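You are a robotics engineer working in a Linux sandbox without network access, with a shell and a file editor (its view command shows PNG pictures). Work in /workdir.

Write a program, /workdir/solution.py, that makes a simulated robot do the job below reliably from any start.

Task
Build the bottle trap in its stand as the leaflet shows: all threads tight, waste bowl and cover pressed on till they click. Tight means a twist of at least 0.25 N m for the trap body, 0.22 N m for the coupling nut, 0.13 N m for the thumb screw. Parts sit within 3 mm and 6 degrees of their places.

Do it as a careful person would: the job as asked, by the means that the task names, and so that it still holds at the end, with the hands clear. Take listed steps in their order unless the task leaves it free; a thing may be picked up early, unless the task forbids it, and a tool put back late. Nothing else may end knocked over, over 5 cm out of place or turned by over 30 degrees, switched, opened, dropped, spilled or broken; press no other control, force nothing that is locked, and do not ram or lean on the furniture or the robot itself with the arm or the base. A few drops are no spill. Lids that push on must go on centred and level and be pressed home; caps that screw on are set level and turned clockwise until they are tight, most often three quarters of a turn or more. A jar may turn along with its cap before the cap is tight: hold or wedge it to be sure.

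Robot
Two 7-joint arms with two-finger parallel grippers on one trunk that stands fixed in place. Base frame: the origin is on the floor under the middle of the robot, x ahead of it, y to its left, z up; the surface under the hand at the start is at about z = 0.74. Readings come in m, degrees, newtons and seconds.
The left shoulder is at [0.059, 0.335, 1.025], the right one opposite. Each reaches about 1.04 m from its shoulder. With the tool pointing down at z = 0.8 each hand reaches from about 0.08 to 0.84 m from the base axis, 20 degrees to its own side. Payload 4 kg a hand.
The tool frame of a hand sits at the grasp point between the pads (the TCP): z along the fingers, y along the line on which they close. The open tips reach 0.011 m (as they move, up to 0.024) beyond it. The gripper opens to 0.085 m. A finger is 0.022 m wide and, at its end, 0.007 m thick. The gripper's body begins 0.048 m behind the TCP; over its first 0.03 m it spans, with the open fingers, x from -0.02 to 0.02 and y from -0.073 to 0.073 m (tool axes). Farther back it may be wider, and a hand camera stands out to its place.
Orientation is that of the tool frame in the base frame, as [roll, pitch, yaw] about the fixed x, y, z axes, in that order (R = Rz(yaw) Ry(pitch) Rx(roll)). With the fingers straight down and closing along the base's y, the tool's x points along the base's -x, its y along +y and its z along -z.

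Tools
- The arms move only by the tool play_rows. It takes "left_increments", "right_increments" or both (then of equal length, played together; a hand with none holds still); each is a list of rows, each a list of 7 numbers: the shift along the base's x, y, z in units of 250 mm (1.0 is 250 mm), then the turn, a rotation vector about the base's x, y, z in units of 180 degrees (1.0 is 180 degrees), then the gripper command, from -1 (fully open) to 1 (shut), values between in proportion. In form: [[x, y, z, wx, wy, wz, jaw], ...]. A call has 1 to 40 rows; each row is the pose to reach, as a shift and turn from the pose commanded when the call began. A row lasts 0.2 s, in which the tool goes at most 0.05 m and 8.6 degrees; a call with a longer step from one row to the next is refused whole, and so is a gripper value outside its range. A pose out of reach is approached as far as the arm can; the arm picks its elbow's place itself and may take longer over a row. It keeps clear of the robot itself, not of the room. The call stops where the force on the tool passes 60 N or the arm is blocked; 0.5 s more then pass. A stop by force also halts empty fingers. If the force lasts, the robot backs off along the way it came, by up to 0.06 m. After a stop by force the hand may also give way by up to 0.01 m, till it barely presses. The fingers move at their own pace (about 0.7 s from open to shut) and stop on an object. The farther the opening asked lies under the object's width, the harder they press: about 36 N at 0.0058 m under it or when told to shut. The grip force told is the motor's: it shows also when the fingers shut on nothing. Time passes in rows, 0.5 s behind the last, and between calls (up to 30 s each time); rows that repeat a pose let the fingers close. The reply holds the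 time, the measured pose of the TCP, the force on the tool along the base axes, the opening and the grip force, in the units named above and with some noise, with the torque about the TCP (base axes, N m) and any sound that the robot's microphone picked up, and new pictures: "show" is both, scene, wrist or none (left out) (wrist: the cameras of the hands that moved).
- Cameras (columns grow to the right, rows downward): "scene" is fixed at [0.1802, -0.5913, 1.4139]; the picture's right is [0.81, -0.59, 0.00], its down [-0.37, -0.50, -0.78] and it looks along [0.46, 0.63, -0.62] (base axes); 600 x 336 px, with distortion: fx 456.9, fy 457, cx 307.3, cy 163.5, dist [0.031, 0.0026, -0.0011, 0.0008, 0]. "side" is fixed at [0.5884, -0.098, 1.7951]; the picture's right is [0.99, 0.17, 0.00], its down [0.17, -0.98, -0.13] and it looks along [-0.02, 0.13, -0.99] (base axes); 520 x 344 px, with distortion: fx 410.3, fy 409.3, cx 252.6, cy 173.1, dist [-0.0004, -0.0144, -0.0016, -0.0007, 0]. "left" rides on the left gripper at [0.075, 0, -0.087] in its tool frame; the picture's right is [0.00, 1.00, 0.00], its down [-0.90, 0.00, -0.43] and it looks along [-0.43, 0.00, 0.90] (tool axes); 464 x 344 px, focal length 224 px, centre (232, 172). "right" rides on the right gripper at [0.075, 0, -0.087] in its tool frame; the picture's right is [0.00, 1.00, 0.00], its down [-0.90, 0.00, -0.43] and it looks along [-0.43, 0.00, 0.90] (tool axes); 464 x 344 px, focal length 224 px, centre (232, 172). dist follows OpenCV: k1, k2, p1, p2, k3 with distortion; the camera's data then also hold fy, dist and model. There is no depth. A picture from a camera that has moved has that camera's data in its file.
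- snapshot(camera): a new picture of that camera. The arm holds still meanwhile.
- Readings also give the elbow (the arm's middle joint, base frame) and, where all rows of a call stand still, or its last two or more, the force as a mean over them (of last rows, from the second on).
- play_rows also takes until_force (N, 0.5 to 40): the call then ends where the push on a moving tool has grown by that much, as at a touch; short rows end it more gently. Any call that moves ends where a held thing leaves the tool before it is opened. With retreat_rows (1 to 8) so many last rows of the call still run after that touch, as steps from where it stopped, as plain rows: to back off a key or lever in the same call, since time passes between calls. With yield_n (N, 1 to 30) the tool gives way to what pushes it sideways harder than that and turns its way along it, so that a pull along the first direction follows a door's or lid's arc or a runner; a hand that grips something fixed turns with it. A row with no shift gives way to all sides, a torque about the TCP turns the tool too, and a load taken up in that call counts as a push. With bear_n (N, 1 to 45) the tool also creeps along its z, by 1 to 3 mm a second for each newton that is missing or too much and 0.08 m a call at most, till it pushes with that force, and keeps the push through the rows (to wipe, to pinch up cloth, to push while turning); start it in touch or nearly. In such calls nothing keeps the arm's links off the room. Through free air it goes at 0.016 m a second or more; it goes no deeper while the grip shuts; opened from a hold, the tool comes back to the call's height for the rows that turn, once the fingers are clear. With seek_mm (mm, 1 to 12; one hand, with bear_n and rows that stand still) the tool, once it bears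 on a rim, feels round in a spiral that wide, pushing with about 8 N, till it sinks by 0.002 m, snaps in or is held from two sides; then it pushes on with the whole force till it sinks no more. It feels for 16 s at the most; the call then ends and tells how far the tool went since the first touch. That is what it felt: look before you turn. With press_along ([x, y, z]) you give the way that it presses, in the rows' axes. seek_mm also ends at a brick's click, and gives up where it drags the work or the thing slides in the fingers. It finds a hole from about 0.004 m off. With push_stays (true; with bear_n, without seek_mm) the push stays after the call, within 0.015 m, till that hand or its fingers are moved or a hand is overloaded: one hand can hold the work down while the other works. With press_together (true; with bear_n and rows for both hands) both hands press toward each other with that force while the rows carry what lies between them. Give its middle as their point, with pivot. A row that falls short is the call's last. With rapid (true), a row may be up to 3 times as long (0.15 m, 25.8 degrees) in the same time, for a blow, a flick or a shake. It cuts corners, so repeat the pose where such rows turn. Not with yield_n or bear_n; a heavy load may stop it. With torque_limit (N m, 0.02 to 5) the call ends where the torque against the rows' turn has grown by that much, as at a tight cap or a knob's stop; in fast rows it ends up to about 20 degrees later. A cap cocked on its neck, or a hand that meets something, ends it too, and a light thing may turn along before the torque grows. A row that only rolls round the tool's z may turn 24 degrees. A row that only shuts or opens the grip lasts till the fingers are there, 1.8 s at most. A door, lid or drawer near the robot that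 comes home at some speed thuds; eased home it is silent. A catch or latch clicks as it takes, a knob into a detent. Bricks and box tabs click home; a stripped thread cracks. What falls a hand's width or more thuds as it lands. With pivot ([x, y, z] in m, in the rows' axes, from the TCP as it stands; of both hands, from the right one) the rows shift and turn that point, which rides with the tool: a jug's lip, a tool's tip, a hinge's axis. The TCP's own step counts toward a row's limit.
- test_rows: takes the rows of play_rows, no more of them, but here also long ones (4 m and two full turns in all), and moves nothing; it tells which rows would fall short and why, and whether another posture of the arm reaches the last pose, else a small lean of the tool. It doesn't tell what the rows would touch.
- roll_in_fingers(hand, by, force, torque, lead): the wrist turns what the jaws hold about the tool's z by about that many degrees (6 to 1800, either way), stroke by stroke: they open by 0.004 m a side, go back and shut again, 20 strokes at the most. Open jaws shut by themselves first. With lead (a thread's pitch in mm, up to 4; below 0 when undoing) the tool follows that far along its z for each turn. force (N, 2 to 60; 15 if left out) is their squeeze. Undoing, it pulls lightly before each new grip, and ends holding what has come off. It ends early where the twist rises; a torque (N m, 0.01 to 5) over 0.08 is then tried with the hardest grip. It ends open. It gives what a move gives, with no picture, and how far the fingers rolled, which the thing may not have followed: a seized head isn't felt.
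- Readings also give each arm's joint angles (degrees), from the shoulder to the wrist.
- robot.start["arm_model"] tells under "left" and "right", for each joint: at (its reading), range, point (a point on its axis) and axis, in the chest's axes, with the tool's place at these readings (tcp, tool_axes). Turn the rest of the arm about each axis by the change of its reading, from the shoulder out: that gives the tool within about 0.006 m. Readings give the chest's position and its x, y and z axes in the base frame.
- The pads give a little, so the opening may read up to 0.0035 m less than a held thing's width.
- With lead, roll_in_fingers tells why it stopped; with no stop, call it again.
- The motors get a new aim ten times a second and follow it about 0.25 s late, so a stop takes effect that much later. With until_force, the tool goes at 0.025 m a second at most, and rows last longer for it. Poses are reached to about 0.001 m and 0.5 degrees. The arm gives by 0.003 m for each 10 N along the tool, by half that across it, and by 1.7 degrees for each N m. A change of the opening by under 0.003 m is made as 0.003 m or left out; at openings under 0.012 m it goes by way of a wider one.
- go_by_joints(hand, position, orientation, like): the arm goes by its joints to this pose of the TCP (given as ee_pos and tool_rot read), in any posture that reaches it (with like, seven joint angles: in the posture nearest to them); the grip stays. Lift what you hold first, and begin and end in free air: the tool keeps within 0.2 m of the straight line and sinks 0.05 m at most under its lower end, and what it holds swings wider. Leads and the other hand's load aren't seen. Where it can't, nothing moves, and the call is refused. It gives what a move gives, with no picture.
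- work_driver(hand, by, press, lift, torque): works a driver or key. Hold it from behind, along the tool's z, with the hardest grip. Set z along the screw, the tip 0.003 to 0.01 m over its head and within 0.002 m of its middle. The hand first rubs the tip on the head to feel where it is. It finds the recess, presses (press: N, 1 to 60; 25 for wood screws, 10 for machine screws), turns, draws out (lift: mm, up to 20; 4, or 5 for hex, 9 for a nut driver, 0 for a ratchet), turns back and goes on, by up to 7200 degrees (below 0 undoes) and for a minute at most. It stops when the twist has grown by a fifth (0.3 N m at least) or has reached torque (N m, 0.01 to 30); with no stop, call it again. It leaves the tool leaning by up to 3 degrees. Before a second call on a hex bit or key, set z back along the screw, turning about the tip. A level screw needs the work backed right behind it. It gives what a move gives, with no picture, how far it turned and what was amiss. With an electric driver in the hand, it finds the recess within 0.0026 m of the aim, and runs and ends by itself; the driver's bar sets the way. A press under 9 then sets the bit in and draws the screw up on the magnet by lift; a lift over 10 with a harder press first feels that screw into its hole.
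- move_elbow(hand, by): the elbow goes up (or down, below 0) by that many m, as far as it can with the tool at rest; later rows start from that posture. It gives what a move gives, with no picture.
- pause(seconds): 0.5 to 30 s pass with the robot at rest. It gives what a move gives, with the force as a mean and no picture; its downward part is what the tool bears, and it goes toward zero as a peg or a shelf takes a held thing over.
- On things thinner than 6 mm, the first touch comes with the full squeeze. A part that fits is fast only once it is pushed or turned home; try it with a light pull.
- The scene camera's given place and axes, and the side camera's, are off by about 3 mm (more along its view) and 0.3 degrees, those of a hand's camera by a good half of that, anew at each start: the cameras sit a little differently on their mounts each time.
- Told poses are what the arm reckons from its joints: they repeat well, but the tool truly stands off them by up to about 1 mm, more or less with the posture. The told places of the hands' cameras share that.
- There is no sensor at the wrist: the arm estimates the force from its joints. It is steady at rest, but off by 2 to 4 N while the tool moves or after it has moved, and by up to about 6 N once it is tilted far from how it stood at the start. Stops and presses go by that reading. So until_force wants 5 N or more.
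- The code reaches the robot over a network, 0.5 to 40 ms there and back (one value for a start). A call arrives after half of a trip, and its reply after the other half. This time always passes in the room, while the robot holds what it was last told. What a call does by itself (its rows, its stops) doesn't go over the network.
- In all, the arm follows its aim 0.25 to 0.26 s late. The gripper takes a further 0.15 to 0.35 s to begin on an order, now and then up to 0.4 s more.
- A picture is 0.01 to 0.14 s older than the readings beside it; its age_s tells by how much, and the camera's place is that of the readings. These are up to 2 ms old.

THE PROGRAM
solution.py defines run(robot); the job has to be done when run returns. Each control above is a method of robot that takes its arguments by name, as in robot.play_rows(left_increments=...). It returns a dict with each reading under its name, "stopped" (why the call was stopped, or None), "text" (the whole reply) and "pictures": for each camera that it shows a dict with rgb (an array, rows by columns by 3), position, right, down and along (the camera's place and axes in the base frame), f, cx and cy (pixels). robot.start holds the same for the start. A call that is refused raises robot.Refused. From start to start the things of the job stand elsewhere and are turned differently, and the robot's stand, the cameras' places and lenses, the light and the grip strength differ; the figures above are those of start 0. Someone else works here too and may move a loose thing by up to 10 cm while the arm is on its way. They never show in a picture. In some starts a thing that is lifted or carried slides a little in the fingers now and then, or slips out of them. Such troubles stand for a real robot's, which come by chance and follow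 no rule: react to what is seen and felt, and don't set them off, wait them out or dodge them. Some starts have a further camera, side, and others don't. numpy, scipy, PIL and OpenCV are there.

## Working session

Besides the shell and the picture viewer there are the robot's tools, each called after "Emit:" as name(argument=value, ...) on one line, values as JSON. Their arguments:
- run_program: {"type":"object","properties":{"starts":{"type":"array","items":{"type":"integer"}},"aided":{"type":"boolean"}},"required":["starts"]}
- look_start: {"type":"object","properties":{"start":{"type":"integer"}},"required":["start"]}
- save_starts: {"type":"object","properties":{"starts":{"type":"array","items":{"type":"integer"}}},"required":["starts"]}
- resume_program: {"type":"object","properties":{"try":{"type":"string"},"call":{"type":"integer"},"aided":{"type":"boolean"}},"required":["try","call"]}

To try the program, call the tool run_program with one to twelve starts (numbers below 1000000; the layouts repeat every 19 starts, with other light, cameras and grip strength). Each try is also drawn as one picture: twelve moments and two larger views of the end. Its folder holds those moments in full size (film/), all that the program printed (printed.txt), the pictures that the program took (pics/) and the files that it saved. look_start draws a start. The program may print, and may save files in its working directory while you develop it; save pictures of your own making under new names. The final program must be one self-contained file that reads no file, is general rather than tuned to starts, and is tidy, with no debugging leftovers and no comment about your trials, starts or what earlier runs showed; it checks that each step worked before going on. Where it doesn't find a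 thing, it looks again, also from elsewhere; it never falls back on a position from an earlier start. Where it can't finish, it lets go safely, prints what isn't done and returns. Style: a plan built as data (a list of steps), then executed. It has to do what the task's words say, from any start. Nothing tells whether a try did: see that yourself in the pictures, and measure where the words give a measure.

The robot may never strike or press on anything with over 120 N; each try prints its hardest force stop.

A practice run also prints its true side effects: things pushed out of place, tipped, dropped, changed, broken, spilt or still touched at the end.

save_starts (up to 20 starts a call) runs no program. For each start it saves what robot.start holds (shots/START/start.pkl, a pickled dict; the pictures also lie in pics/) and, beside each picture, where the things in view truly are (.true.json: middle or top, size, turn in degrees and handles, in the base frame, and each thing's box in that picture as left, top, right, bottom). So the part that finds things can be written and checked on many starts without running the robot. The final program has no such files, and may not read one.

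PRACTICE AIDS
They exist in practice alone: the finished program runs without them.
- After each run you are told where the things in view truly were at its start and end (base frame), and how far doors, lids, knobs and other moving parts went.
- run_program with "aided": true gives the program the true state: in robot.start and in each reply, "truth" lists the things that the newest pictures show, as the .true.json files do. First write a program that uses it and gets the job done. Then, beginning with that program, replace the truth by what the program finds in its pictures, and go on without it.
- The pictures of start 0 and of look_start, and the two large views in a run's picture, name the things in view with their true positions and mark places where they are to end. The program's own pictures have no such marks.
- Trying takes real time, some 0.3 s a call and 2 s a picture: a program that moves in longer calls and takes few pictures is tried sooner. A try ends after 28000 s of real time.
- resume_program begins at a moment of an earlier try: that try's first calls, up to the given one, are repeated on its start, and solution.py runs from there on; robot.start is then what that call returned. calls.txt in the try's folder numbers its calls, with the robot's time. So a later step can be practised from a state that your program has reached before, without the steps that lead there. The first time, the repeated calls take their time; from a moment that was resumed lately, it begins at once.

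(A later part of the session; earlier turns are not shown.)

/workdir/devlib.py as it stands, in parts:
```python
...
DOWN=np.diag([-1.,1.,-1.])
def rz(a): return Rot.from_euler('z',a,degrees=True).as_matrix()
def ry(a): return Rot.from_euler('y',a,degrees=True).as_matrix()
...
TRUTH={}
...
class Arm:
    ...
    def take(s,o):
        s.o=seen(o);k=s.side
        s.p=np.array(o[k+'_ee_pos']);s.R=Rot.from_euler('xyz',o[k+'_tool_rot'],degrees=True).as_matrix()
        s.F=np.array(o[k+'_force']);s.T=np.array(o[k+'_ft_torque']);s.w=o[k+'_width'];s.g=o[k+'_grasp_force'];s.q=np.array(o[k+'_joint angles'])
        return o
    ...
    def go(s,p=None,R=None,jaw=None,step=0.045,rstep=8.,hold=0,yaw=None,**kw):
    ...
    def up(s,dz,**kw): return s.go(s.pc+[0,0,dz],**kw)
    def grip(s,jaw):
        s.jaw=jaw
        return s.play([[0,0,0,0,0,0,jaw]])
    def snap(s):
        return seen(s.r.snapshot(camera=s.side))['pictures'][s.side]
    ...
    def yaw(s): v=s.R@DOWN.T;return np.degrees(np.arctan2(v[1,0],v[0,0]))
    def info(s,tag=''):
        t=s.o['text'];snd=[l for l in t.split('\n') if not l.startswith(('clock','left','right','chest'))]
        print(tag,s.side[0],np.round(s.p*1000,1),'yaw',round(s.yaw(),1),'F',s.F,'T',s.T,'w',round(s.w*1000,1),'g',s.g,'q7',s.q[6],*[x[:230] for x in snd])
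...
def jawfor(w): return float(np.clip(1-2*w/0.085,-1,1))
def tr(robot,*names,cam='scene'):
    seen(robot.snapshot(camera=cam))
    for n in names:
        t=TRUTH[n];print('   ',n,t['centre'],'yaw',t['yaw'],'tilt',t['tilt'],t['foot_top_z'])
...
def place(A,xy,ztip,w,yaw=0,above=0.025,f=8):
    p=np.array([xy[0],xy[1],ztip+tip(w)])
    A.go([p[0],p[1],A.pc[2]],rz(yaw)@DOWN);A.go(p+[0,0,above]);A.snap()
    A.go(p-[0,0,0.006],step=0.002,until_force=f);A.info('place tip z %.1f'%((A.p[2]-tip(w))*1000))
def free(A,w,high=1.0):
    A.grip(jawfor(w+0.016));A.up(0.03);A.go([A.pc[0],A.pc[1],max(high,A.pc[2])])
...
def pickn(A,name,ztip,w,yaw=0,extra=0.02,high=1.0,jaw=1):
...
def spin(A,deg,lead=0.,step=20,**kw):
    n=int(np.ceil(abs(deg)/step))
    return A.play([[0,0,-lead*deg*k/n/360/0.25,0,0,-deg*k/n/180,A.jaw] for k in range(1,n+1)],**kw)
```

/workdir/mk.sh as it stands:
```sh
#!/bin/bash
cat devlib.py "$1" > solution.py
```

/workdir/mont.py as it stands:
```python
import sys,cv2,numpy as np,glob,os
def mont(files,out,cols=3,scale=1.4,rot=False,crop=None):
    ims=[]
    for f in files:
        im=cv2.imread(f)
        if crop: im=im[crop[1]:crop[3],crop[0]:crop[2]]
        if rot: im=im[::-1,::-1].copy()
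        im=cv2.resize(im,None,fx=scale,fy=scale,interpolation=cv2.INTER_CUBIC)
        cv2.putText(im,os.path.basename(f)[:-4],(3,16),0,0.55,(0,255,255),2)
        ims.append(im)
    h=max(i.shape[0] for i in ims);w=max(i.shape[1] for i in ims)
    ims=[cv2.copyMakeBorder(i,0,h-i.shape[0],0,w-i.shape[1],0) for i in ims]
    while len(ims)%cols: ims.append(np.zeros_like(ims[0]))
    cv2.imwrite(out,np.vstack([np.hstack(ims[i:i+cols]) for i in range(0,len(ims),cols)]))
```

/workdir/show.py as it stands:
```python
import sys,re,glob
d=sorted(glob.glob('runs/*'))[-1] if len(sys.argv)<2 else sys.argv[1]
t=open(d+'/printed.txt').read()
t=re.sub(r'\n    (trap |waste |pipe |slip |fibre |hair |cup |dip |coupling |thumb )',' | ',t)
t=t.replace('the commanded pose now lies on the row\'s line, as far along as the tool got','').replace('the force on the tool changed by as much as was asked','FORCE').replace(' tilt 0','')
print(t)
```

```bash
cd /workdir; python3 show.py | cut -c1-240;  python3 -c "
from mont import mont;import glob
f=sorted(glob.glob('runs/016_start7/pics/*_right.png'))[-23:]
print(len(f));mont(f,'v/a.png',8,1.0,True,(115,110,349,344))"
```

```text
    waste bowl [0.587, 0.002, 0.958] yaw -90.0 [0.934, 0.982]
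pick waste gasket r [ 552.5 -129.1  787. ] yaw -90.1 F [ 0.7 -0.3  5.6] T [ 0.05  0.2  -0.09] w 27.6 g 35.3 q7 53.7
up r [ 552.2 -129.8 1039.3] yaw -90.1 F [-0.1 -0.6 -0.8] T [ 0.22 -0.02 -0.14] w 27.6 g 35.6 q7 59.3 | gasket [0.552, -0.129, 1.019] yaw -90.0 tilt 2 [1.015, 1.022] | gasket [0.587, 0.001, 0.988] yaw -86.0 tilt 1 [0.985, 0.991]
    45 [0.587, 0.001, 0.984] 1
    52 [0.588, 0.002, 0.977] 0
    57 [0.588, 0.002, 0.977] 0
    61 [0.588, 0.002, 0.977] 0
    70 [0.588, 0.002, 0.977] 0
pick fibre washer r [ 642.  -129.4  782.8] yaw -90.1 F [ 1.1  0.6 -1.1] T [-0.02  0.08 -0.16] w 59.6 g 20.1 q7 59.3
place tip z 979.9 r [588.7   2.1 998.9] yaw -90.1 F [ 1.8 -2.2  1.3] T [ 0.36  0.15 -0.07] w 59.6 g 20.0 q7 51.0 stopped in row 14 (right hand): FORCE;  | washer [0.588, 0.002, 0.981] yaw -90.0 [0.979, 0.983]
pick waste strainer r [ 477.3 -285.4  787.3] yaw -90.0 F [ 2.1 -0.3 -0.3] T [ 0.09  0.18 -0.1 ] w 59.2 g 35.7 q7 68.1
up r [ 476.9 -285.7 1050.2] yaw -90.0 F [ 1.5 -0.6 -1. ] T [ 0.12  0.04 -0.07] w 59.2 g 35.8 q7 77.3
place tip z 983.4 r [ 586.1    1.5 1002.6] yaw -90.1 F [2.9 0.1 5.3] T [ 0.11  0.33 -0.18] w 59.2 g 36.0 q7 50.8 | strainer [0.586, 0.002, 0.98] yaw -161.0 [0.971, 0.99] | strainer [0.587, 0.002, 0.976] yaw -161.0 [0.967, 0.986]
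[-0.4045 -0.2939 -0.866 ] [ 0.7006  0.509  -0.5   ]
down r [ 502.9 -192.   782.9] yaw -144.1 F [ 0.1 -1.2  1.1] T [ 0.29 -0.14  0.05] w 36.0 g 0.1 q7 8.0
screw r [ 502.9 -191.9  783. ] yaw -144.1 F [ 0.  -0.7  1.1] T [ 0.26 -0.13  0.06] w 17.6 g 36.1 q7 8.1
[0.003  0.0005 0.0191]
tilted r [ 549.9 -237.1  893.6] yaw -89.7 F [ 2.5  0.  -2.9] T [ 0.3  -0.17  0.08] w 17.6 g 35.8 q7 110.1
{'name': 'thumb screw', 'centre': [0.549, -0.219, 0.799], 'size': [0.018, 0.018, 0.043], 'yaw': -106.0, 'tilt': 0, 'foot_top_z': [0.777, 0.82]}
in r [ 549.5 -237.5  806.7] yaw -89.8 F [ 1.5 -0.9  0.7] T [0.19 0.01 0.16] w 17.6 g 35.5 q7 115.2 stopped in row 6 (right hand): FORCE; 
{'name': 'thumb screw', 'centre': [0.552, -0.219, 0.779], 'size': [0.018, 0.018, 0.043], 'yaw': -111.0, 'tilt': 0, 'foot_top_z': [0.758, 0.801]}
 r [ 551.5 -219.5  950.1] yaw -90.2 F [ 2.5 -1.9 -1.7] T [ 0.26  0.4  -0.18] w 34.4 g 0.1 q7 64.4

23
```

View /workdir/v/a.png

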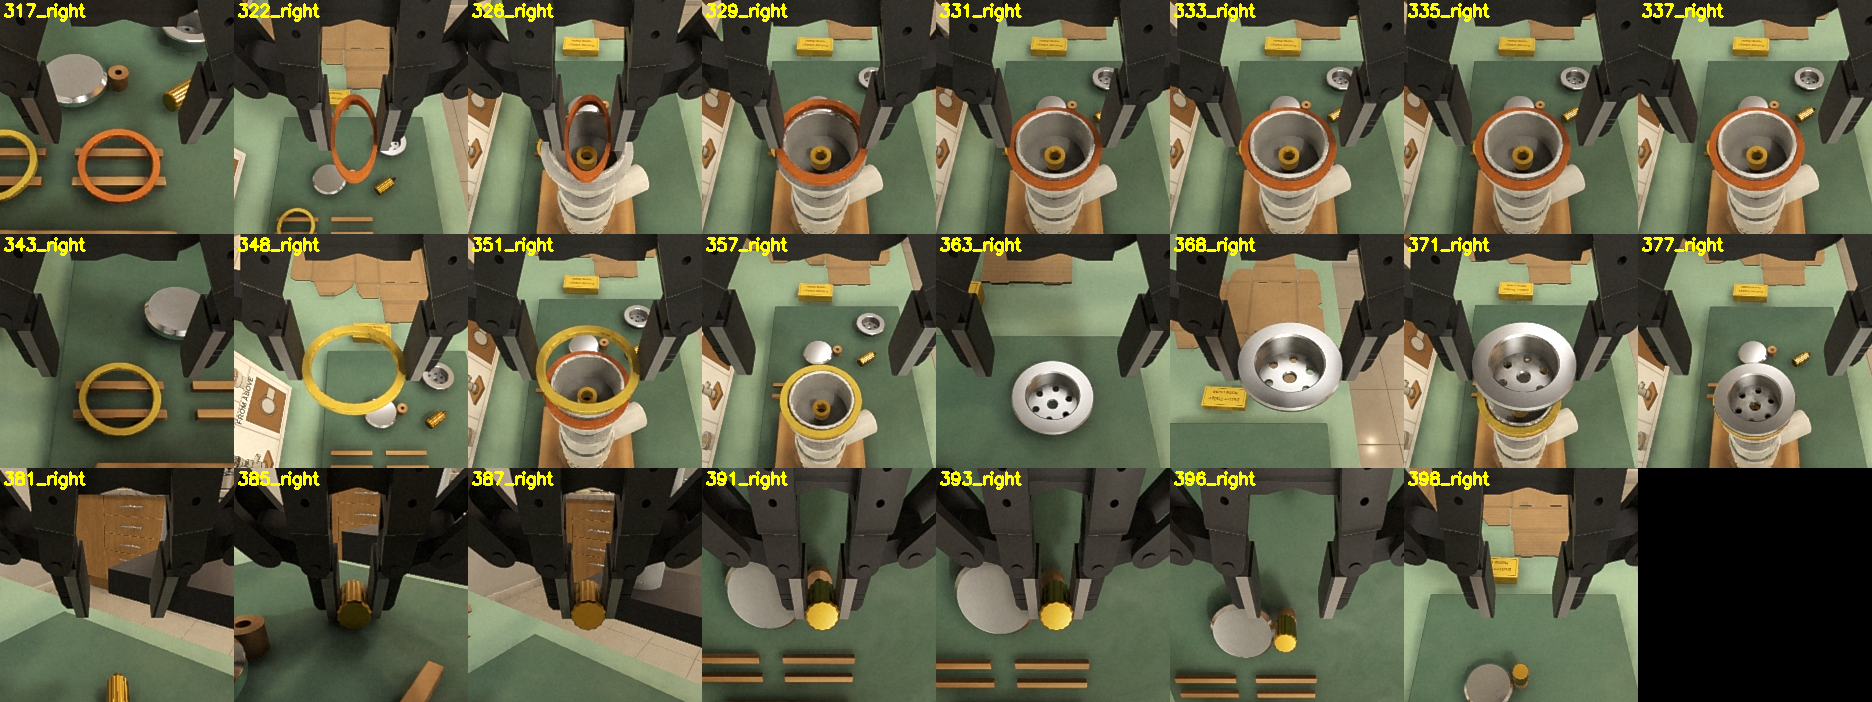

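```bash
cd /workdir; cat > e6.py <<'EOF'
def run(robot):
    L=Arm(robot,'left');R=Arm(robot,'right');T=TRUTH;B=0.756
    tr(robot,'waste strainer');S=T['waste strainer']['centre'][:2];R.snap()
    pickn(R,'thumb screw',0.791,0.018,0,extra=0.016,high=1.07);R.snap()
    place(R,S,0.989,0.018,0,above=0.035,f=6);R.snap();tr(robot,'thumb screw','waste strainer')
    z=R.p[2];R.up(-0.003);R.info('push')
    for i in range(8):
        for j in range(3):
            o=spin(R,100,lead=0.0,step=10,torque_limit=0.2);R.info('spin');tr(robot,'thumb screw','waste bowl','dip pipe')
            if o['stopped']: break
        if o['stopped']: break
        z=R.p[2];R.up(0.002);R.grip(jawfor(0.03));R.go([*S,z]);spin(R,-300);R.grip(1);R.up(-0.003)
    R.up(-0.005)
    for i in range(8):
        R.go(yaw=-3,hold=2);R.info('t');tr(robot,'thumb screw','waste bowl','dip pipe','trap stand')
    R.grip(jawfor(0.03));R.up(0.05);R.go(yaw=-R.yaw()%360 if R.yaw()<0 else 360-R.yaw())
    pickn(R,'waste cover',B+0.009,0.058,-90,extra=0.012,high=1.07);R.snap()
    place(R,S,0.989+0.009,0.058,-90,above=0.025,f=6);tr(robot,'waste cover')
    for i in range(10):
        R.up(-0.002,hold=2);R.info('press')
        if 'snap' in R.o['text']: break
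    tr(robot,'waste cover');R.up(0.008);free(R,0.058,1.08);R.snap();tr(robot,'waste cover')
EOF
./mk.sh e6.py; tail -1 runs/016_start7/calls.txt
```

```text
355 440.9 s snapshot
```

Emit:
resume_program(try="016_start7", call=354, aided=true)

```text
start 7: the program ran to its end; ended at 662 s after 167 calls; force stops 0; side effects: none; picture: runs/017_start7/film.png
truly, at the start (base frame, m): trap cup middle [0.461, 0.131, 0.785], turned -90.0 degrees; hair sieve middle [0.46, 0.032, 0.78], turned -22.0 degrees; cup seal middle [0.641, 0.131, 0.765], turned -90.0 degrees; dip pipe middle [0.551, 0.221, 0.819], turned -90.0 degrees; pipe washer middle [0.461, 0.221, 0.766], turned -90.0 degrees; slip ring middle [0.461, 0.306, 0.765], turned -90.0 degrees; waste gasket middle [0.551, -0.129, 0.765], turned -90.0 degrees; fibre washer middle [0.641, -0.129, 0.765], turned -90.0 degrees; waste strainer middle [0.478, -0.285, 0.765], turned -161.0 degrees; trap body middle [0.641, 0.241, 0.794], turned 90.0 degrees; coupling nut middle [0.544, 0.335, 0.77], turned 14.0 degrees; waste bowl middle [0.461, -0.129, 0.78], turned -90.0 degrees; thumb screw middle [0.492, -0.203, 0.765], turned -143.0 degrees; waste cover middle [0.59, -0.21, 0.765], turned 71.0 degrees; trap stand middle [0.586, 0.001, 0.773], turned -90.0 degrees; trap parts board middle [0.546, 0.001, 0.759], turned -90.0 degrees
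truly, at the end (base frame, m): trap cup middle [0.577, -0.002, 0.805], turned -93.0 degrees; cup seal middle [0.577, -0.002, 0.818], turned -93.0 degrees; dip pipe middle [0.577, -0.002, 0.888], turned -157.0 degrees; waste gasket middle [0.577, -0.002, 0.976], turned -21.0 degrees; fibre washer middle [0.576, -0.001, 0.981], turned -22.0 degrees; waste strainer middle [0.577, -0.002, 0.976], turned -95.0 degrees; trap body middle [0.558, -0.009, 0.859], turned -160.0 degrees; coupling nut middle [0.577, -0.002, 0.904], turned 100.0 degrees; waste bowl middle [0.577, -0.002, 0.958], turned -21.0 degrees; thumb screw middle [0.577, -0.002, 0.979], turned -2.0 degrees; waste cover middle [0.573, -0.209, 0.765], turned 80.0 degrees; trap stand middle [0.577, -0.002, 0.773], turned -92.0 degrees; trap parts board middle [0.536, -0.001, 0.759], turned -91.0 degrees; leaflet middle [0.862, -0.068, 0.873], turned -92.0 degrees; cup divider middle [0.593, 0.634, 0.806], turned -90.0 degrees
truly, parts that move: brown mailer left inner wall turns from 90 (shut) to 0 (open) degrees: 0 at the start, 0 to 0 on the way, 0 at the end; brown mailer left wall top turns from 90 (shut) to 0 (open) degrees: 0 at the start, 0 to 0 on the way, 0 at the end; brown mailer left outer wall turns from 90 (shut) to 0 (open) degrees: -0 at the start, -0 to -0 on the way, -0 at the end; brown mailer left front ear turns from 90 (shut) to 0 (open) degrees: -0 at the start, -0 to -0 on the way, -0 at the end
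[0.587, 0.002, 0.888] yaw -151.0 tilt 0 [0.825, 0.952]
    trap stand [0.587, 0.001, 0.773] yaw -90.0 tilt 0 [0.756, 0.79]
t r [ 586.8    1.5 1013.3] yaw -20.7 F [2.  0.  8.9] T [ 0.23  0.18 -0.07] w 18.0 g 35.6 q7 111.7
    thumb screw [0.587, 0.002, 0.979] yaw 2.0 tilt 0 [0.958, 1.001]
    waste bowl [0.587, 0.002, 0.958] yaw -17.0 tilt 0 [0.934, 0.982]
    dip pipe [0.587, 0.002, 0.888] yaw -154.0 tilt 0 [0.825, 0.952]
    trap stand [0.587, 0.001, 0.773] yaw -90.0 tilt 0 [0.756, 0.79]
t r [ 586.9    1.5 1013.3] yaw -23.8 F [4.1 1.  9.5] T [-0.1   0.38 -0.06] w 18.0 g 35.8 q7 108.7
    thumb screw [0.587, 0.002, 0.979] yaw -1.0 tilt 0 [0.958, 1.001]
    waste bowl [0.587, 0.002, 0.958] yaw -19.0 tilt 0 [0.934, 0.982]
    dip pipe [0.587, 0.002, 0.888] yaw -156.0 tilt 0 [0.825, 0.952]
    trap stand [0.587, 0.001, 0.773] yaw -90.0 tilt 0 [0.756, 0.79]
pick waste cover r [ 591.  -207.9  792.7] yaw -90.0 F [-1.4 -1.2 13.9] T [ 0.28  0.44 -0.21] w 54.4 g 36.2 q7 53.6
place tip z 1005.4 r [ 586.9    1.5 1024.8] yaw -90.0 F [ 2.1 -1.1 -0.3] T [ 0.23  0.31 -0.22] w 0.0 g 28.9 q7 47.3 stopped in row 12 (right hand): the force on the tool changed by as much as was asked; the commanded pose now lies on the row's line, as far along as the tool got
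    waste cover [0.573, -0.209, 0.765] yaw 80.0 tilt 0 [0.756, 0.775]
press r [ 586.9    1.5 1024.8] yaw -90.0 F [ 2.  -1.3  2.4] T [ 0.24  0.28 -0.2 ] w 0.0 g 28.9 q7 47.3
press r [ 587.     1.5 1024.7] yaw -90.0 F [ 2.2 -1.2  5. ] T [ 0.2   0.32 -0.2 ] w 0.0 g 28.6 q7 47.2
press r [ 587.1    1.5 1024.7] yaw -90.0 F [ 2.1 -1.4  8. ] T [ 0.17  0.34 -0.2 ] w 0.0 g 29.0 q7 47.2
press r [ 587.2    1.5 1024.6] yaw -90.0 F [ 2.  -1.8 10.3] T [ 0.19  0.36 -0.2 ] w 0.0 g 29.2 q7 47.2
press r [ 587.     1.5 1024.6] yaw -90.0 F [ 1.8 -2.1 11.9] T [ 0.26  0.26 -0.16] w 0.0 g 29.3 q7 47.1
press r [ 587.2    1.5 1024.6] yaw -90.0 F [ 1.5 -2.6 14.7] T [ 0.27  0.27 -0.16] w 0.0 g 28.9 q7 47.1
press r [ 587.     1.3 1024.6] yaw -90.1 F [ 1.4 -1.5 17.1] T [ 0.21  0.2  -0.26] w 0.0 g 28.4 q7 46.9
press r [ 587.4    1.4 1024.5] yaw -90.1 F [ 0.6 -2.9 19.8] T [ 0.27  0.2  -0.22] w 0.0 g 29.0 q7 47.0
press r [ 587.3    1.3 1024.5] yaw -90.1 F [ 1.1 -2.5 21.8] T [ 0.22  0.21 -0.2 ] w 0.0 g 29.1 q7 46.9
press r [ 587.2    1.2 1024.5] yaw -90.1 F [ 1.3 -2.6 24.2] T [ 0.24  0.23 -0.19] w 0.0 g 28.8 q7 46.8
    waste cover [0.573, -0.209, 0.765] yaw 80.0 tilt 0 [0.756, 0.775]
    waste cover [0.573, -0.209, 0.765] yaw 80.0 tilt 0 [0.756, 0.775]
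```

```bash
cd /workdir; python3 show.py | sed -E 's/\[0\.5[0-9]+, [-0-9.]+, 0\.[0-9]+\] //g' | cut -c1-260
```

```text
    waste strainer yaw -161.0 [0.967, 0.986]
pick thumb screw r [ 549.8 -218.   815. ] yaw -0.0 F [ 1.1 -0.8  1. ] T [ 0.18  0.13 -0.1 ] w 17.6 g 35.6 q7 137.7
place tip z 996.5 r [ 586.6    1.9 1020.8] yaw -0.1 F [ 2.4 -2.   0.7] T [ 0.27  0.16 -0.1 ] w 17.6 g 35.7 q7 135.3 stopped in row 17 (right hand): FORCE;  | screw yaw -103.0 [0.964, 1.007] | strainer yaw -161.0 [0.967, 0.986]
push r [ 586.5    1.9 1020.7] yaw -0.1 F [ 2.3 -2.2  4.5] T [ 0.25  0.21 -0.1 ] w 17.6 g 36.0 q7 135.2
spin r [ 587.1    2.  1020.5] yaw -99.8 F [3.2 0.5 3.7] T [0.16 0.19 0.  ] w 17.6 g 35.4 q7 40.9 | screw yaw 158.0 [0.963, 1.006] | bowl yaw -91.0 [0.934, 0.982] | pipe yaw 133.0 [0.825, 0.952]
spin r [ 587.     1.4 1020.3] yaw 160.2 F [ 1.2 -0.6  2.6] T [0.   0.12 0.  ] w 17.6 g 35.9 q7 -54.0 | screw yaw 58.0 tilt 1 [0.963, 1.006] | bowl yaw -94.0 [0.934, 0.982] | pipe yaw 130.0 [0.825, 0.952]
spin r [ 586.6    1.7 1020. ] yaw 60.2 F [ 1.1 -2.9  3.9] T [ 0.37  0.28 -0.14] w 17.6 g 36.3 q7 -148.0 | screw yaw -42.0 [0.963, 1.006] | bowl yaw -97.0 [0.934, 0.982] | pipe yaw 127.0 [0.825, 0.952]
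spin r [ 587.3    0.8 1019.5] yaw -99.8 F [ 0.3 -0.7  3.2] T [ 0.2   0.09 -0.12] w 18.0 g 35.5 q7 40.3 | screw yaw -142.0 [0.962, 1.006] | bowl yaw -98.0 [0.934, 0.982] | pipe yaw 126.0 [0.825, 0.952]
spin r [ 587.1    0.6 1019.3] yaw 160.1 F [2.2 1.9 2.6] T [-0.12  0.1   0.06] w 18.0 g 35.5 q7 -53.9 | screw yaw 118.0 [0.962, 1.005] | bowl yaw -99.0 [0.934, 0.982] | pipe yaw 125.0 [0.825, 0.952]
spin r [ 587.4    0.6 1019. ] yaw 59.9 F [1.  1.4 2.5] T [-0.13  0.12 -0.05] w 18.0 g 35.7 q7 -148.7 | screw yaw 18.0 [0.962, 1.005] | bowl yaw -100.0 [0.934, 0.982] | pipe yaw 124.0 [0.825, 0.952]
spin r [ 587.3    1.  1018.8] yaw -99.6 F [ 1.7 -1.1  3.5] T [ 0.2   0.16 -0.06] w 18.0 g 35.5 q7 39.6 | screw yaw -82.0 [0.962, 1.005] | bowl yaw -100.0 [0.934, 0.982] | pipe yaw 123.0 [0.825, 0.952]
spin r [ 587.6    0.6 1018.6] yaw 160.3 F [ 2.7 -0.7  2.5] T [ 0.25  0.17 -0.07] w 18.0 g 35.9 q7 -54.4 | screw yaw 178.0 [0.961, 1.004] | bowl yaw -101.0 [0.934, 0.982] | pipe yaw 123.0 [0.825, 0.952]
spin r [ 587.1    0.3 1018.3] yaw 60.3 F [ 1.5 -1.5  1.9] T [ 0.35  0.2  -0.05] w 18.0 g 35.5 q7 -148.3 | screw yaw 78.0 [0.961, 1.004] | bowl yaw -101.0 [0.934, 0.982] | pipe yaw 123.0 [0.825, 0.952]
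spin r [ 587.1    1.1 1017.9] yaw -100.0 F [1.2 0.  2.2] T [ 0.    0.   -0.14] w 17.6 g 35.6 q7 39.2 | screw yaw -22.0 [0.961, 1.004] | bowl yaw -101.0 [0.934, 0.982] | pipe yaw 122.0 [0.825, 0.952]
spin r [ 587.4    1.  1017.6] yaw 160.2 F [ 0.7 -2.2  3. ] T [ 0.2   0.01 -0.11] w 17.6 g 36.0 q7 -55.3 | screw yaw -122.0 [0.961, 1.004] | bowl yaw -102.0 [0.934, 0.982] | pipe yaw 122.0 [0.825, 0.952]
spin r [ 586.7    0.3 1017.3] yaw 60.0 F [2.3 0.1 1.9] T [ 0.05  0.25 -0.03] w 17.6 g 35.8 q7 -149.1 | screw yaw 138.0 [0.96, 1.003] | bowl yaw -102.0 [0.934, 0.982] | pipe yaw 122.0 [0.825, 0.952]
spin r [ 587.3    0.9 1016.7] yaw -99.9 F [ 1.8 -0.8  1.6] T [ 0.04  0.17 -0.08] w 18.0 g 35.4 q7 38.7 | screw yaw 38.0 [0.96, 1.003] | bowl yaw -102.0 [0.934, 0.982] | pipe yaw 122.0 [0.825, 0.952]
spin r [ 587.3    0.9 1016.4] yaw 160.1 F [ 2.5 -1.7  2.7] T [ 0.17  0.48 -0.16] w 18.0 g 36.3 q7 -55.9 | screw yaw -62.0 [0.96, 1.003] | bowl yaw -102.0 [0.934, 0.982] | pipe yaw 122.0 [0.825, 0.952]
spin r [ 586.6    0.8 1016. ] yaw 60.2 F [ 3.  -0.4  2.6] T [-0.01  0.36 -0.11] w 18.0 g 35.6 q7 -149.5 | screw yaw -162.0 [0.959, 1.002] | bowl yaw -102.0 [0.934, 0.982] | pipe yaw 121.0 [0.825, 0.952]
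spin r [ 586.9    1.3 1015.3] yaw -99.8 F [ 3.3 -0.9  1.9] T [ 0.26  0.32 -0.06] w 18.0 g 35.8 q7 37.7 | screw yaw 98.0 [0.959, 1.002] | bowl yaw -102.0 [0.934, 0.982] | pipe yaw 121.0 [0.825, 0.952]
spin r [ 587.2    0.5 1014.8] yaw 159.9 F [3.5 0.2 2.7] T [ 0.09  0.38 -0.07] w 18.0 g 36.3 q7 -56.3 | screw yaw -2.0 [0.959, 1.002] | bowl yaw -103.0 [0.934, 0.982] | pipe yaw 121.0 [0.825, 0.952]
spin r [ 586.7    0.5 1014.5] yaw 60.2 F [ 1.2 -1.6  3.2] T [ 0.23  0.21 -0.13] w 18.0 g 36.1 q7 -150.2 | screw yaw -102.0 [0.959, 1.002] | bowl yaw -103.0 [0.934, 0.982] | pipe yaw 121.0 [0.825, 0.952]
spin r [ 587.4    1.2 1014.4] yaw -99.7 F [ 1.5 -2.5  3.2] T [ 0.24  0.16 -0.01] w 17.6 g 35.8 q7 37.7 | screw yaw 158.0 [0.958, 1.001] | bowl yaw -103.0 [0.934, 0.982] | pipe yaw 121.0 [0.825, 0.952]
spin r [ 587.7    1.  1014.2] yaw 160.3 F [ 1.6 -1.8  2.2] T [ 0.23  0.02 -0.26] w 17.6 g 35.7 q7 -56.8 | screw yaw 58.0 [0.958, 1.001] | bowl yaw -103.0 [0.934, 0.982] | pipe yaw 121.0 [0.825, 0.952]
spin r [ 587.1    0.4 1013.9] yaw 60.0 F [ 1.5 -1.   1.7] T [ 0.11  0.29 -0.09] w 17.6 g 36.1 q7 -151.3 | screw yaw -42.0 [0.958, 1.001] | bowl yaw -103.0 [0.934, 0.982] | pipe yaw 121.0 [0.825, 0.952]
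spin r [ 587.1    0.9 1013.5] yaw -100.0 F [2.6 0.3 5.6] T [-0.03  0.42 -0.09] w 18.0 g 35.4 q7 36.5 | screw yaw -141.0 [0.958, 1.001] | bowl yaw 178.0 [0.934, 0.982] | pipe yaw 41.0 [0.825, 0.952]
spin r [ 587.3    0.3 1013.3] yaw 159.9 F [ 3.  -0.3  4.2] T [ 0.03  0.35 -0.16] w 18.0 g 35.5 q7 -57.9 | screw yaw 121.0 [0.958, 1.001] | bowl yaw 89.0 [0.934, 0.982] | pipe yaw -47.0 [0.825, 0.952]
spin r [ 587.1    0.8 1013.1] yaw 59.9 F [ 2.7 -0.6  5. ] T [ 0.18  0.28 -0.02] w 17.6 g 35.5 q7 -152.0 | screw yaw 23.0 [0.958, 1.001] | bowl yaw -7.0 [0.934, 0.982] | pipe yaw -143.0 [0.825, 0.952]
t r [ 587.     1.3 1013.3] yaw -2.8 F [ 2.4 -0.8  9.5] T [ 0.14  0.25 -0.11] w 18.0 g 35.9 q7 128.7 | screw yaw 20.0 [0.958, 1.001] | bowl yaw -7.0 [0.934, 0.982] | pipe yaw -144.0 [0.825, 0.952] | stand yaw -90.0 [0.756, 0.79]
t r [ 587.1    1.7 1013.3] yaw -5.9 F [ 0.8 -1.8  9.4] T [ 0.22  0.19 -0.06] w 18.0 g 35.6 q7 125.8 | screw yaw 17.0 [0.958, 1.001] | bowl yaw -9.0 [0.934, 0.982] | pipe yaw -146.0 [0.825, 0.952] | stand yaw -90.0 [0.756, 0.79]
t r [ 586.9    1.3 1013.3] yaw -8.8 F [ 2.2 -0.7  8. ] T [ 0.22  0.15 -0.09] w 18.0 g 36.4 q7 123.0 | screw yaw 14.0 [0.958, 1.001] | bowl yaw -10.0 [0.934, 0.982] | pipe yaw -147.0 [0.825, 0.952] | stand yaw -90.0 [0.756, 0.79]
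t r [ 587.2    1.8 1013.3] yaw -11.9 F [ 2.2 -2.1  9.8] T [ 0.23  0.33 -0.1 ] w 18.0 g 35.3 q7 120.1 | screw yaw 11.0 [0.958, 1.001] | bowl yaw -12.0 [0.934, 0.982] | pipe yaw -148.0 [0.825, 0.952] | stand yaw -90.0 [0.756, 0.79]
t r [ 586.9    1.5 1013.3] yaw -14.8 F [ 1.8 -0.3  8.2] T [ 0.2   0.2  -0.16] w 18.0 g 35.8 q7 117.3 | screw yaw 8.0 [0.958, 1.001] | bowl yaw -13.0 [0.934, 0.982] | pipe yaw -150.0 [0.825, 0.952] | stand yaw -90.0 [0.756, 0.79]
t r [ 586.7    1.8 1013.3] yaw -17.8 F [ 2.9 -0.5  9.1] T [ 0.19  0.27 -0.15] w 18.0 g 35.6 q7 114.4 | screw yaw 5.0 [0.958, 1.001] | bowl yaw -15.0 [0.934, 0.982] | pipe yaw -151.0 [0.825, 0.952] | stand yaw -90.0 [0.756, 0.79]
t r [ 586.8    1.5 1013.3] yaw -20.7 F [2.  0.  8.9] T [ 0.23  0.18 -0.07] w 18.0 g 35.6 q7 111.7 | screw yaw 2.0 [0.958, 1.001] | bowl yaw -17.0 [0.934, 0.982] | pipe yaw -154.0 [0.825, 0.952] | stand yaw -90.0 [0.756, 0.79]
t r [ 586.9    1.5 1013.3] yaw -23.8 F [4.1 1.  9.5] T [-0.1   0.38 -0.06] w 18.0 g 35.8 q7 108.7 | screw yaw -1.0 [0.958, 1.001] | bowl yaw -19.0 [0.934, 0.982] | pipe yaw -156.0 [0.825, 0.952] | stand yaw -90.0 [0.756, 0.79]
pick waste cover r [ 591.  -207.9  792.7] yaw -90.0 F [-1.4 -1.2 13.9] T [ 0.28  0.44 -0.21] w 54.4 g 36.2 q7 53.6
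place tip z 1005.4 r [ 586.9    1.5 1024.8] yaw -90.0 F [ 2.1 -1.1 -0.3] T [ 0.23  0.31 -0.22] w 0.0 g 28.9 q7 47.3 stopped in row 12 (right hand): FORCE;  | cover yaw 80.0 [0.756, 0.775]
press r [ 586.9    1.5 1024.8] yaw -90.0 F [ 2.  -1.3  2.4] T [ 0.24  0.28 -0.2 ] w 0.0 g 28.9 q7 47.3
press r [ 587.     1.5 1024.7] yaw -90.0 F [ 2.2 -1.2  5. ] T [ 0.2   0.32 -0.2 ] w 0.0 g 28.6 q7 47.2
press r [ 587.1    1.5 1024.7] yaw -90.0 F [ 2.1 -1.4  8. ] T [ 0.17  0.34 -0.2 ] w 0.0 g 29.0 q7 47.2
press r [ 587.2    1.5 1024.6] yaw -90.0 F [ 2.  -1.8 10.3] T [ 0.19  0.36 -0.2 ] w 0.0 g 29.2 q7 47.2
press r [ 587.     1.5 1024.6] yaw -90.0 F [ 1.8 -2.1 11.9] T [ 0.26  0.26 -0.16] w 0.0 g 29.3 q7 47.1
press r [ 587.2    1.5 1024.6] yaw -90.0 F [ 1.5 -2.6 14.7] T [ 0.27  0.27 -0.16] w 0.0 g 28.9 q7 47.1
press r [ 587.     1.3 1024.6] yaw -90.1 F [ 1.4 -1.5 17.1] T [ 0.21  0.2  -0.26] w 0.0 g 28.4 q7 46.9
press r [ 587.4    1.4 1024.5] yaw -90.1 F [ 0.6 -2.9 19.8] T [ 0.27  0.2  -0.22] w 0.0 g 29.0 q7 47.0
press r [ 587.3    1.3 1024.5] yaw -90.1 F [ 1.1 -2.5 21.8] T [ 0.22  0.21 -0.2 ] w 0.0 g 29.1 q7 46.9
press r [ 587.2    1.2 1024.5] yaw -90.1 F [ 1.3 -2.6 24.2] T [ 0.24  0.23 -0.19] w 0.0 g 28.8 q7 46.8 | cover yaw 80.0 [0.756, 0.775] | cover yaw 80.0 [0.756, 0.775]
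```

```bash
cd /workdir; sed -n '468,496p' runs/017_start7/calls.txt | tr '\n' ';'; cat > e6.py <<'EOF'
def run(robot):
    L=Arm(robot,'left');R=Arm(robot,'right');T=TRUTH;B=0.756
    tr(robot,'waste strainer');S=T['waste strainer']['centre'][:2];R.info();L.info()
    R.jaw=1;R.up(0.002);R.grip(jawfor(0.03));R.go([*S,1.0133]);R.go(yaw=-R.yaw()%360 if R.yaw()>30 else -R.yaw());R.info()
    Rh=rz(-90)@ry(-90)@DOWN;print(Rh[:,2],Rh[:,0])
    p=np.array([*S,0.957])-Rh[:,2]*0.008
    L.go(None,rz(-10)@DOWN,jaw=jawfor(0.075));L.info();L.go([S[0],0.2,1.05],rz(-45)@DOWN);L.info();L.go(p-Rh[:,2]*0.08,Rh);L.info('side');print(L.q);L.snap()
    L.go(p,step=0.02);L.snap();L.grip(1);L.info('hold');R.grip(1)
    for i in range(25):
        R.go(yaw=-3,hold=2);R.info('t');tr(robot,'thumb screw','waste bowl');print('    LT',L.take(R.o) and L.T)
    R.grip(jawfor(0.03));R.info('open');R.up(0.05);L.grip(jawfor(0.075));L.go(p-Rh[:,2]*0.12);L.go([0.45,0.3,1.05]);R.go(yaw=-R.yaw())
    pickn(R,'waste cover',B+0.009,0.058,0,extra=0.012,high=1.07);R.snap()
    place(R,S,0.989+0.009,0.058,0,above=0.025,f=6);tr(robot,'waste cover')
    for i in range(10):
        R.up(-0.002,hold=2);R.info('press')
        if 'snap' in R.o['text']: break
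    tr(robot,'waste cover');R.up(0.008);free(R,0.058,1.08);R.snap();tr(robot,'waste cover')
EOF
./mk.sh e6.py
```

```text
468 613.5 s play_rows;469 614.2 s play_rows;470 614.9 s play_rows;471 616.1 s play_rows;472 616.1 s snapshot;473 617.2 s play_rows;474 617.2 s snapshot;475 618.4 s play_rows;476 618.4 s snapshot;477 619.5 s play_rows;478 619.5 s snapshot;479 620.7 s play_rows;480 620.7 s snapshot;481 621.8 s play_rows;482 621.8 s snapshot;483 623.0 s play_rows;484 623.0 s snapshot;485 624.1 s play_rows;486 624.1 s snapshot;487 625.7 s play_rows;488 626.6 s play_rows;489 627.8 s play_rows;490 628.5 s play_rows;491 631.5 s play_rows;492 632.2 s play_rows;493 634.7 s play_rows;494 634.7 s snapshot;495 635.8 s play_rows;496 637.6 s play_rows;
```

```bash
cd /workdir; sed -i 's/R.jaw=1;R.up(0.002);/R.jaw=1;R.up(0.0075);R.sync();/; s/R.go(yaw=-R.yaw()%360 if R.yaw()>30 else -R.yaw());//' e6.py; ./mk.sh e6.py
```

```text
(no output)
```

Emit:
resume_program(try="017_start7", call=470, aided=true)

```text
start 7: the program ran to its end; ended at 701 s after 100 calls; force stops 0; side effects: none; picture: runs/018_start7/film.png
truly, at the start (base frame, m): trap cup middle [0.461, 0.131, 0.785], turned -90.0 degrees; hair sieve middle [0.46, 0.032, 0.78], turned -22.0 degrees; cup seal middle [0.641, 0.131, 0.765], turned -90.0 degrees; dip pipe middle [0.551, 0.221, 0.819], turned -90.0 degrees; pipe washer middle [0.461, 0.221, 0.766], turned -90.0 degrees; slip ring middle [0.461, 0.306, 0.765], turned -90.0 degrees; waste gasket middle [0.551, -0.129, 0.765], turned -90.0 degrees; fibre washer middle [0.641, -0.129, 0.765], turned -90.0 degrees; waste strainer middle [0.478, -0.285, 0.765], turned -161.0 degrees; trap body middle [0.641, 0.241, 0.794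], turned 90.0 degrees; coupling nut middle [0.544, 0.335, 0.77], turned 14.0 degrees; waste bowl middle [0.461, -0.129, 0.78], turned -90.0 degrees; thumb screw middle [0.492, -0.203, 0.765], turned -143.0 degrees; waste cover middle [0.59, -0.21, 0.765], turned 71.0 degrees; trap stand middle [0.586, 0.001, 0.773], turned -90.0 degrees; trap parts board middle [0.546, 0.001, 0.759], turned -90.0 degrees
truly, at the end (base frame, m): trap cup middle [0.587, -0.004, 0.81], turned -90.0 degrees; cup seal middle [0.587, -0.006, 0.823], turned -90.0 degrees; dip pipe middle [0.587, -0.022, 0.891], turned -135.0 degrees; waste gasket middle [0.586, -0.042, 0.977], turned 2.0 degrees; fibre washer middle [0.586, -0.043, 0.981], turned 2.0 degrees; waste strainer middle [0.587, -0.042, 0.976], turned -69.0 degrees; trap body middle [0.568, -0.024, 0.86], turned -157.0 degrees; coupling nut middle [0.587, -0.026, 0.906], turned 103.0 degrees; waste bowl middle [0.586, -0.038, 0.959], turned 3.0 degrees; thumb screw middle [0.586, -0.042, 0.98], turned 29.0 degrees; waste cover middle [0.567, 0.098, 0.769], turned 4.0 degrees; trap stand middle [0.587, 0.001, 0.773], turned -90.0 degrees; trap parts board middle [0.546, 0.001, 0.759], turned -90.0 degrees; leaflet middle [0.862, -0.068, 0.873], turned -92.0 degrees
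truly, parts that move: brown mailer left inner wall turns from 90 (shut) to 0 (open) degrees: 0 at the start, 0 to 0 on the way, 0 at the end; brown mailer left wall top turns from 90 (shut) to 0 (open) degrees: 0 at the start, 0 to 0 on the way, 0 at the end
] yaw -69.4 F [ 1.4 -0.9  3.1] T [ 0.27  0.26 -0.18] w 0.0 g 25.5 q7 66.3
    thumb screw [0.608, -0.031, 0.981] yaw 27.0 tilt 11 [0.958, 1.004]
    waste bowl [0.605, -0.028, 0.96] yaw 0.0 tilt 11 [0.928, 0.991]
    LT [0.47 0.02 0.32]
t r [ 590.6   -7.  1016.1] yaw -72.2 F [ 1.9 -0.8  1.9] T [ 0.2   0.36 -0.16] w 0.0 g 25.7 q7 63.6
    thumb screw [0.607, -0.031, 0.981] yaw 27.0 tilt 11 [0.958, 1.004]
    waste bowl [0.605, -0.028, 0.96] yaw 0.0 tilt 11 [0.928, 0.991]
    LT [0.47 0.01 0.33]
t r [ 591.    -6.5 1016. ] yaw -75.3 F [ 1.2 -0.3  2.1] T [ 0.1   0.24 -0.18] w 0.0 g 26.1 q7 60.8
    thumb screw [0.607, -0.031, 0.981] yaw 27.0 tilt 11 [0.958, 1.004]
    waste bowl [0.605, -0.028, 0.96] yaw 0.0 tilt 11 [0.928, 0.991]
    LT [0.47 0.02 0.33]
open r [ 590.5   -7.6 1014.8] yaw -75.3 F [ 1.8 -0.1 -0.8] T [ 0.12  0.27 -0.2 ] w 30.0 g 0.1 q7 60.7
pick waste cover r [ 590.3 -210.1  783.4] yaw -0.2 F [ 2.6 -0.7 -1.4] T [ 0.29  0.36 -0.08] w 57.6 g 35.6 q7 134.2
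place tip z 999.1 r [ 587.2    0.5 1018.5] yaw -0.2 F [ 1.8 -1.1 -0.2] T [ 0.33  0.17 -0.21] w 57.6 g 36.1 q7 132.7 stopped in row 14 (right hand): the force on the tool changed by as much as was asked; the commanded pose now lies on the row's line, as far along as the tool got
    waste cover [0.588, 0.0, 1.001] yaw 71.0 tilt 1 [0.991, 1.011]
press r [ 587.1    0.5 1018.4] yaw -0.2 F [ 1.9 -0.9  1.9] T [ 0.26  0.17 -0.2 ] w 57.6 g 35.8 q7 132.7
press r [ 587.1    0.6 1018.4] yaw -0.2 F [ 2.1 -0.8  4.4] T [ 0.23  0.19 -0.2 ] w 57.6 g 36.2 q7 132.6
press r [ 587.     0.8 1018.3] yaw -0.2 F [ 2.2 -0.8  7.4] T [ 0.2   0.19 -0.2 ] w 57.6 g 35.1 q7 132.5
press r [ 587.     1.  1018.2] yaw -0.2 F [ 2.2 -0.6  8.5] T [ 0.16  0.18 -0.19] w 57.6 g 35.9 q7 132.5
press r [ 587.3    0.6 1018.2] yaw -0.2 F [ 2.3 -0.4 11.2] T [ 0.14  0.21 -0.19] w 57.6 g 36.2 q7 132.5
press r [ 587.2    1.  1018.1] yaw -0.3 F [ 2.5 -0.5 13.8] T [ 0.11  0.21 -0.19] w 57.6 g 35.8 q7 132.4
press r [ 586.6    1.2 1018.3] yaw -0.2 F [ 3.1  0.1 15.7] T [-0.02  0.26 -0.12] w 57.6 g 35.5 q7 132.2
press r [ 587.3    1.2 1018. ] yaw -0.3 F [ 2.9 -0.5 18.1] T [ 0.03  0.36 -0.1 ] w 57.6 g 35.6 q7 132.2
press r [ 587.     1.7 1016. ] yaw -0.2 F [ 3.4  0.2 19.4] T [-0.12  0.42 -0.17] w 57.6 g 35.6 q7 132.0
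press r [ 587.     0.7 1015.9] yaw -0.3 F [ 3.2 -0.4 21.6] T [-0.18  0.4  -0.16] w 57.6 g 35.1 q7 132.0
    waste cover [0.588, 0.001, 1.0] yaw 72.0 tilt 4 [0.988, 1.012]
    waste cover [0.567, 0.098, 0.769] yaw 4.0 tilt 17 [0.751, 0.788]
```

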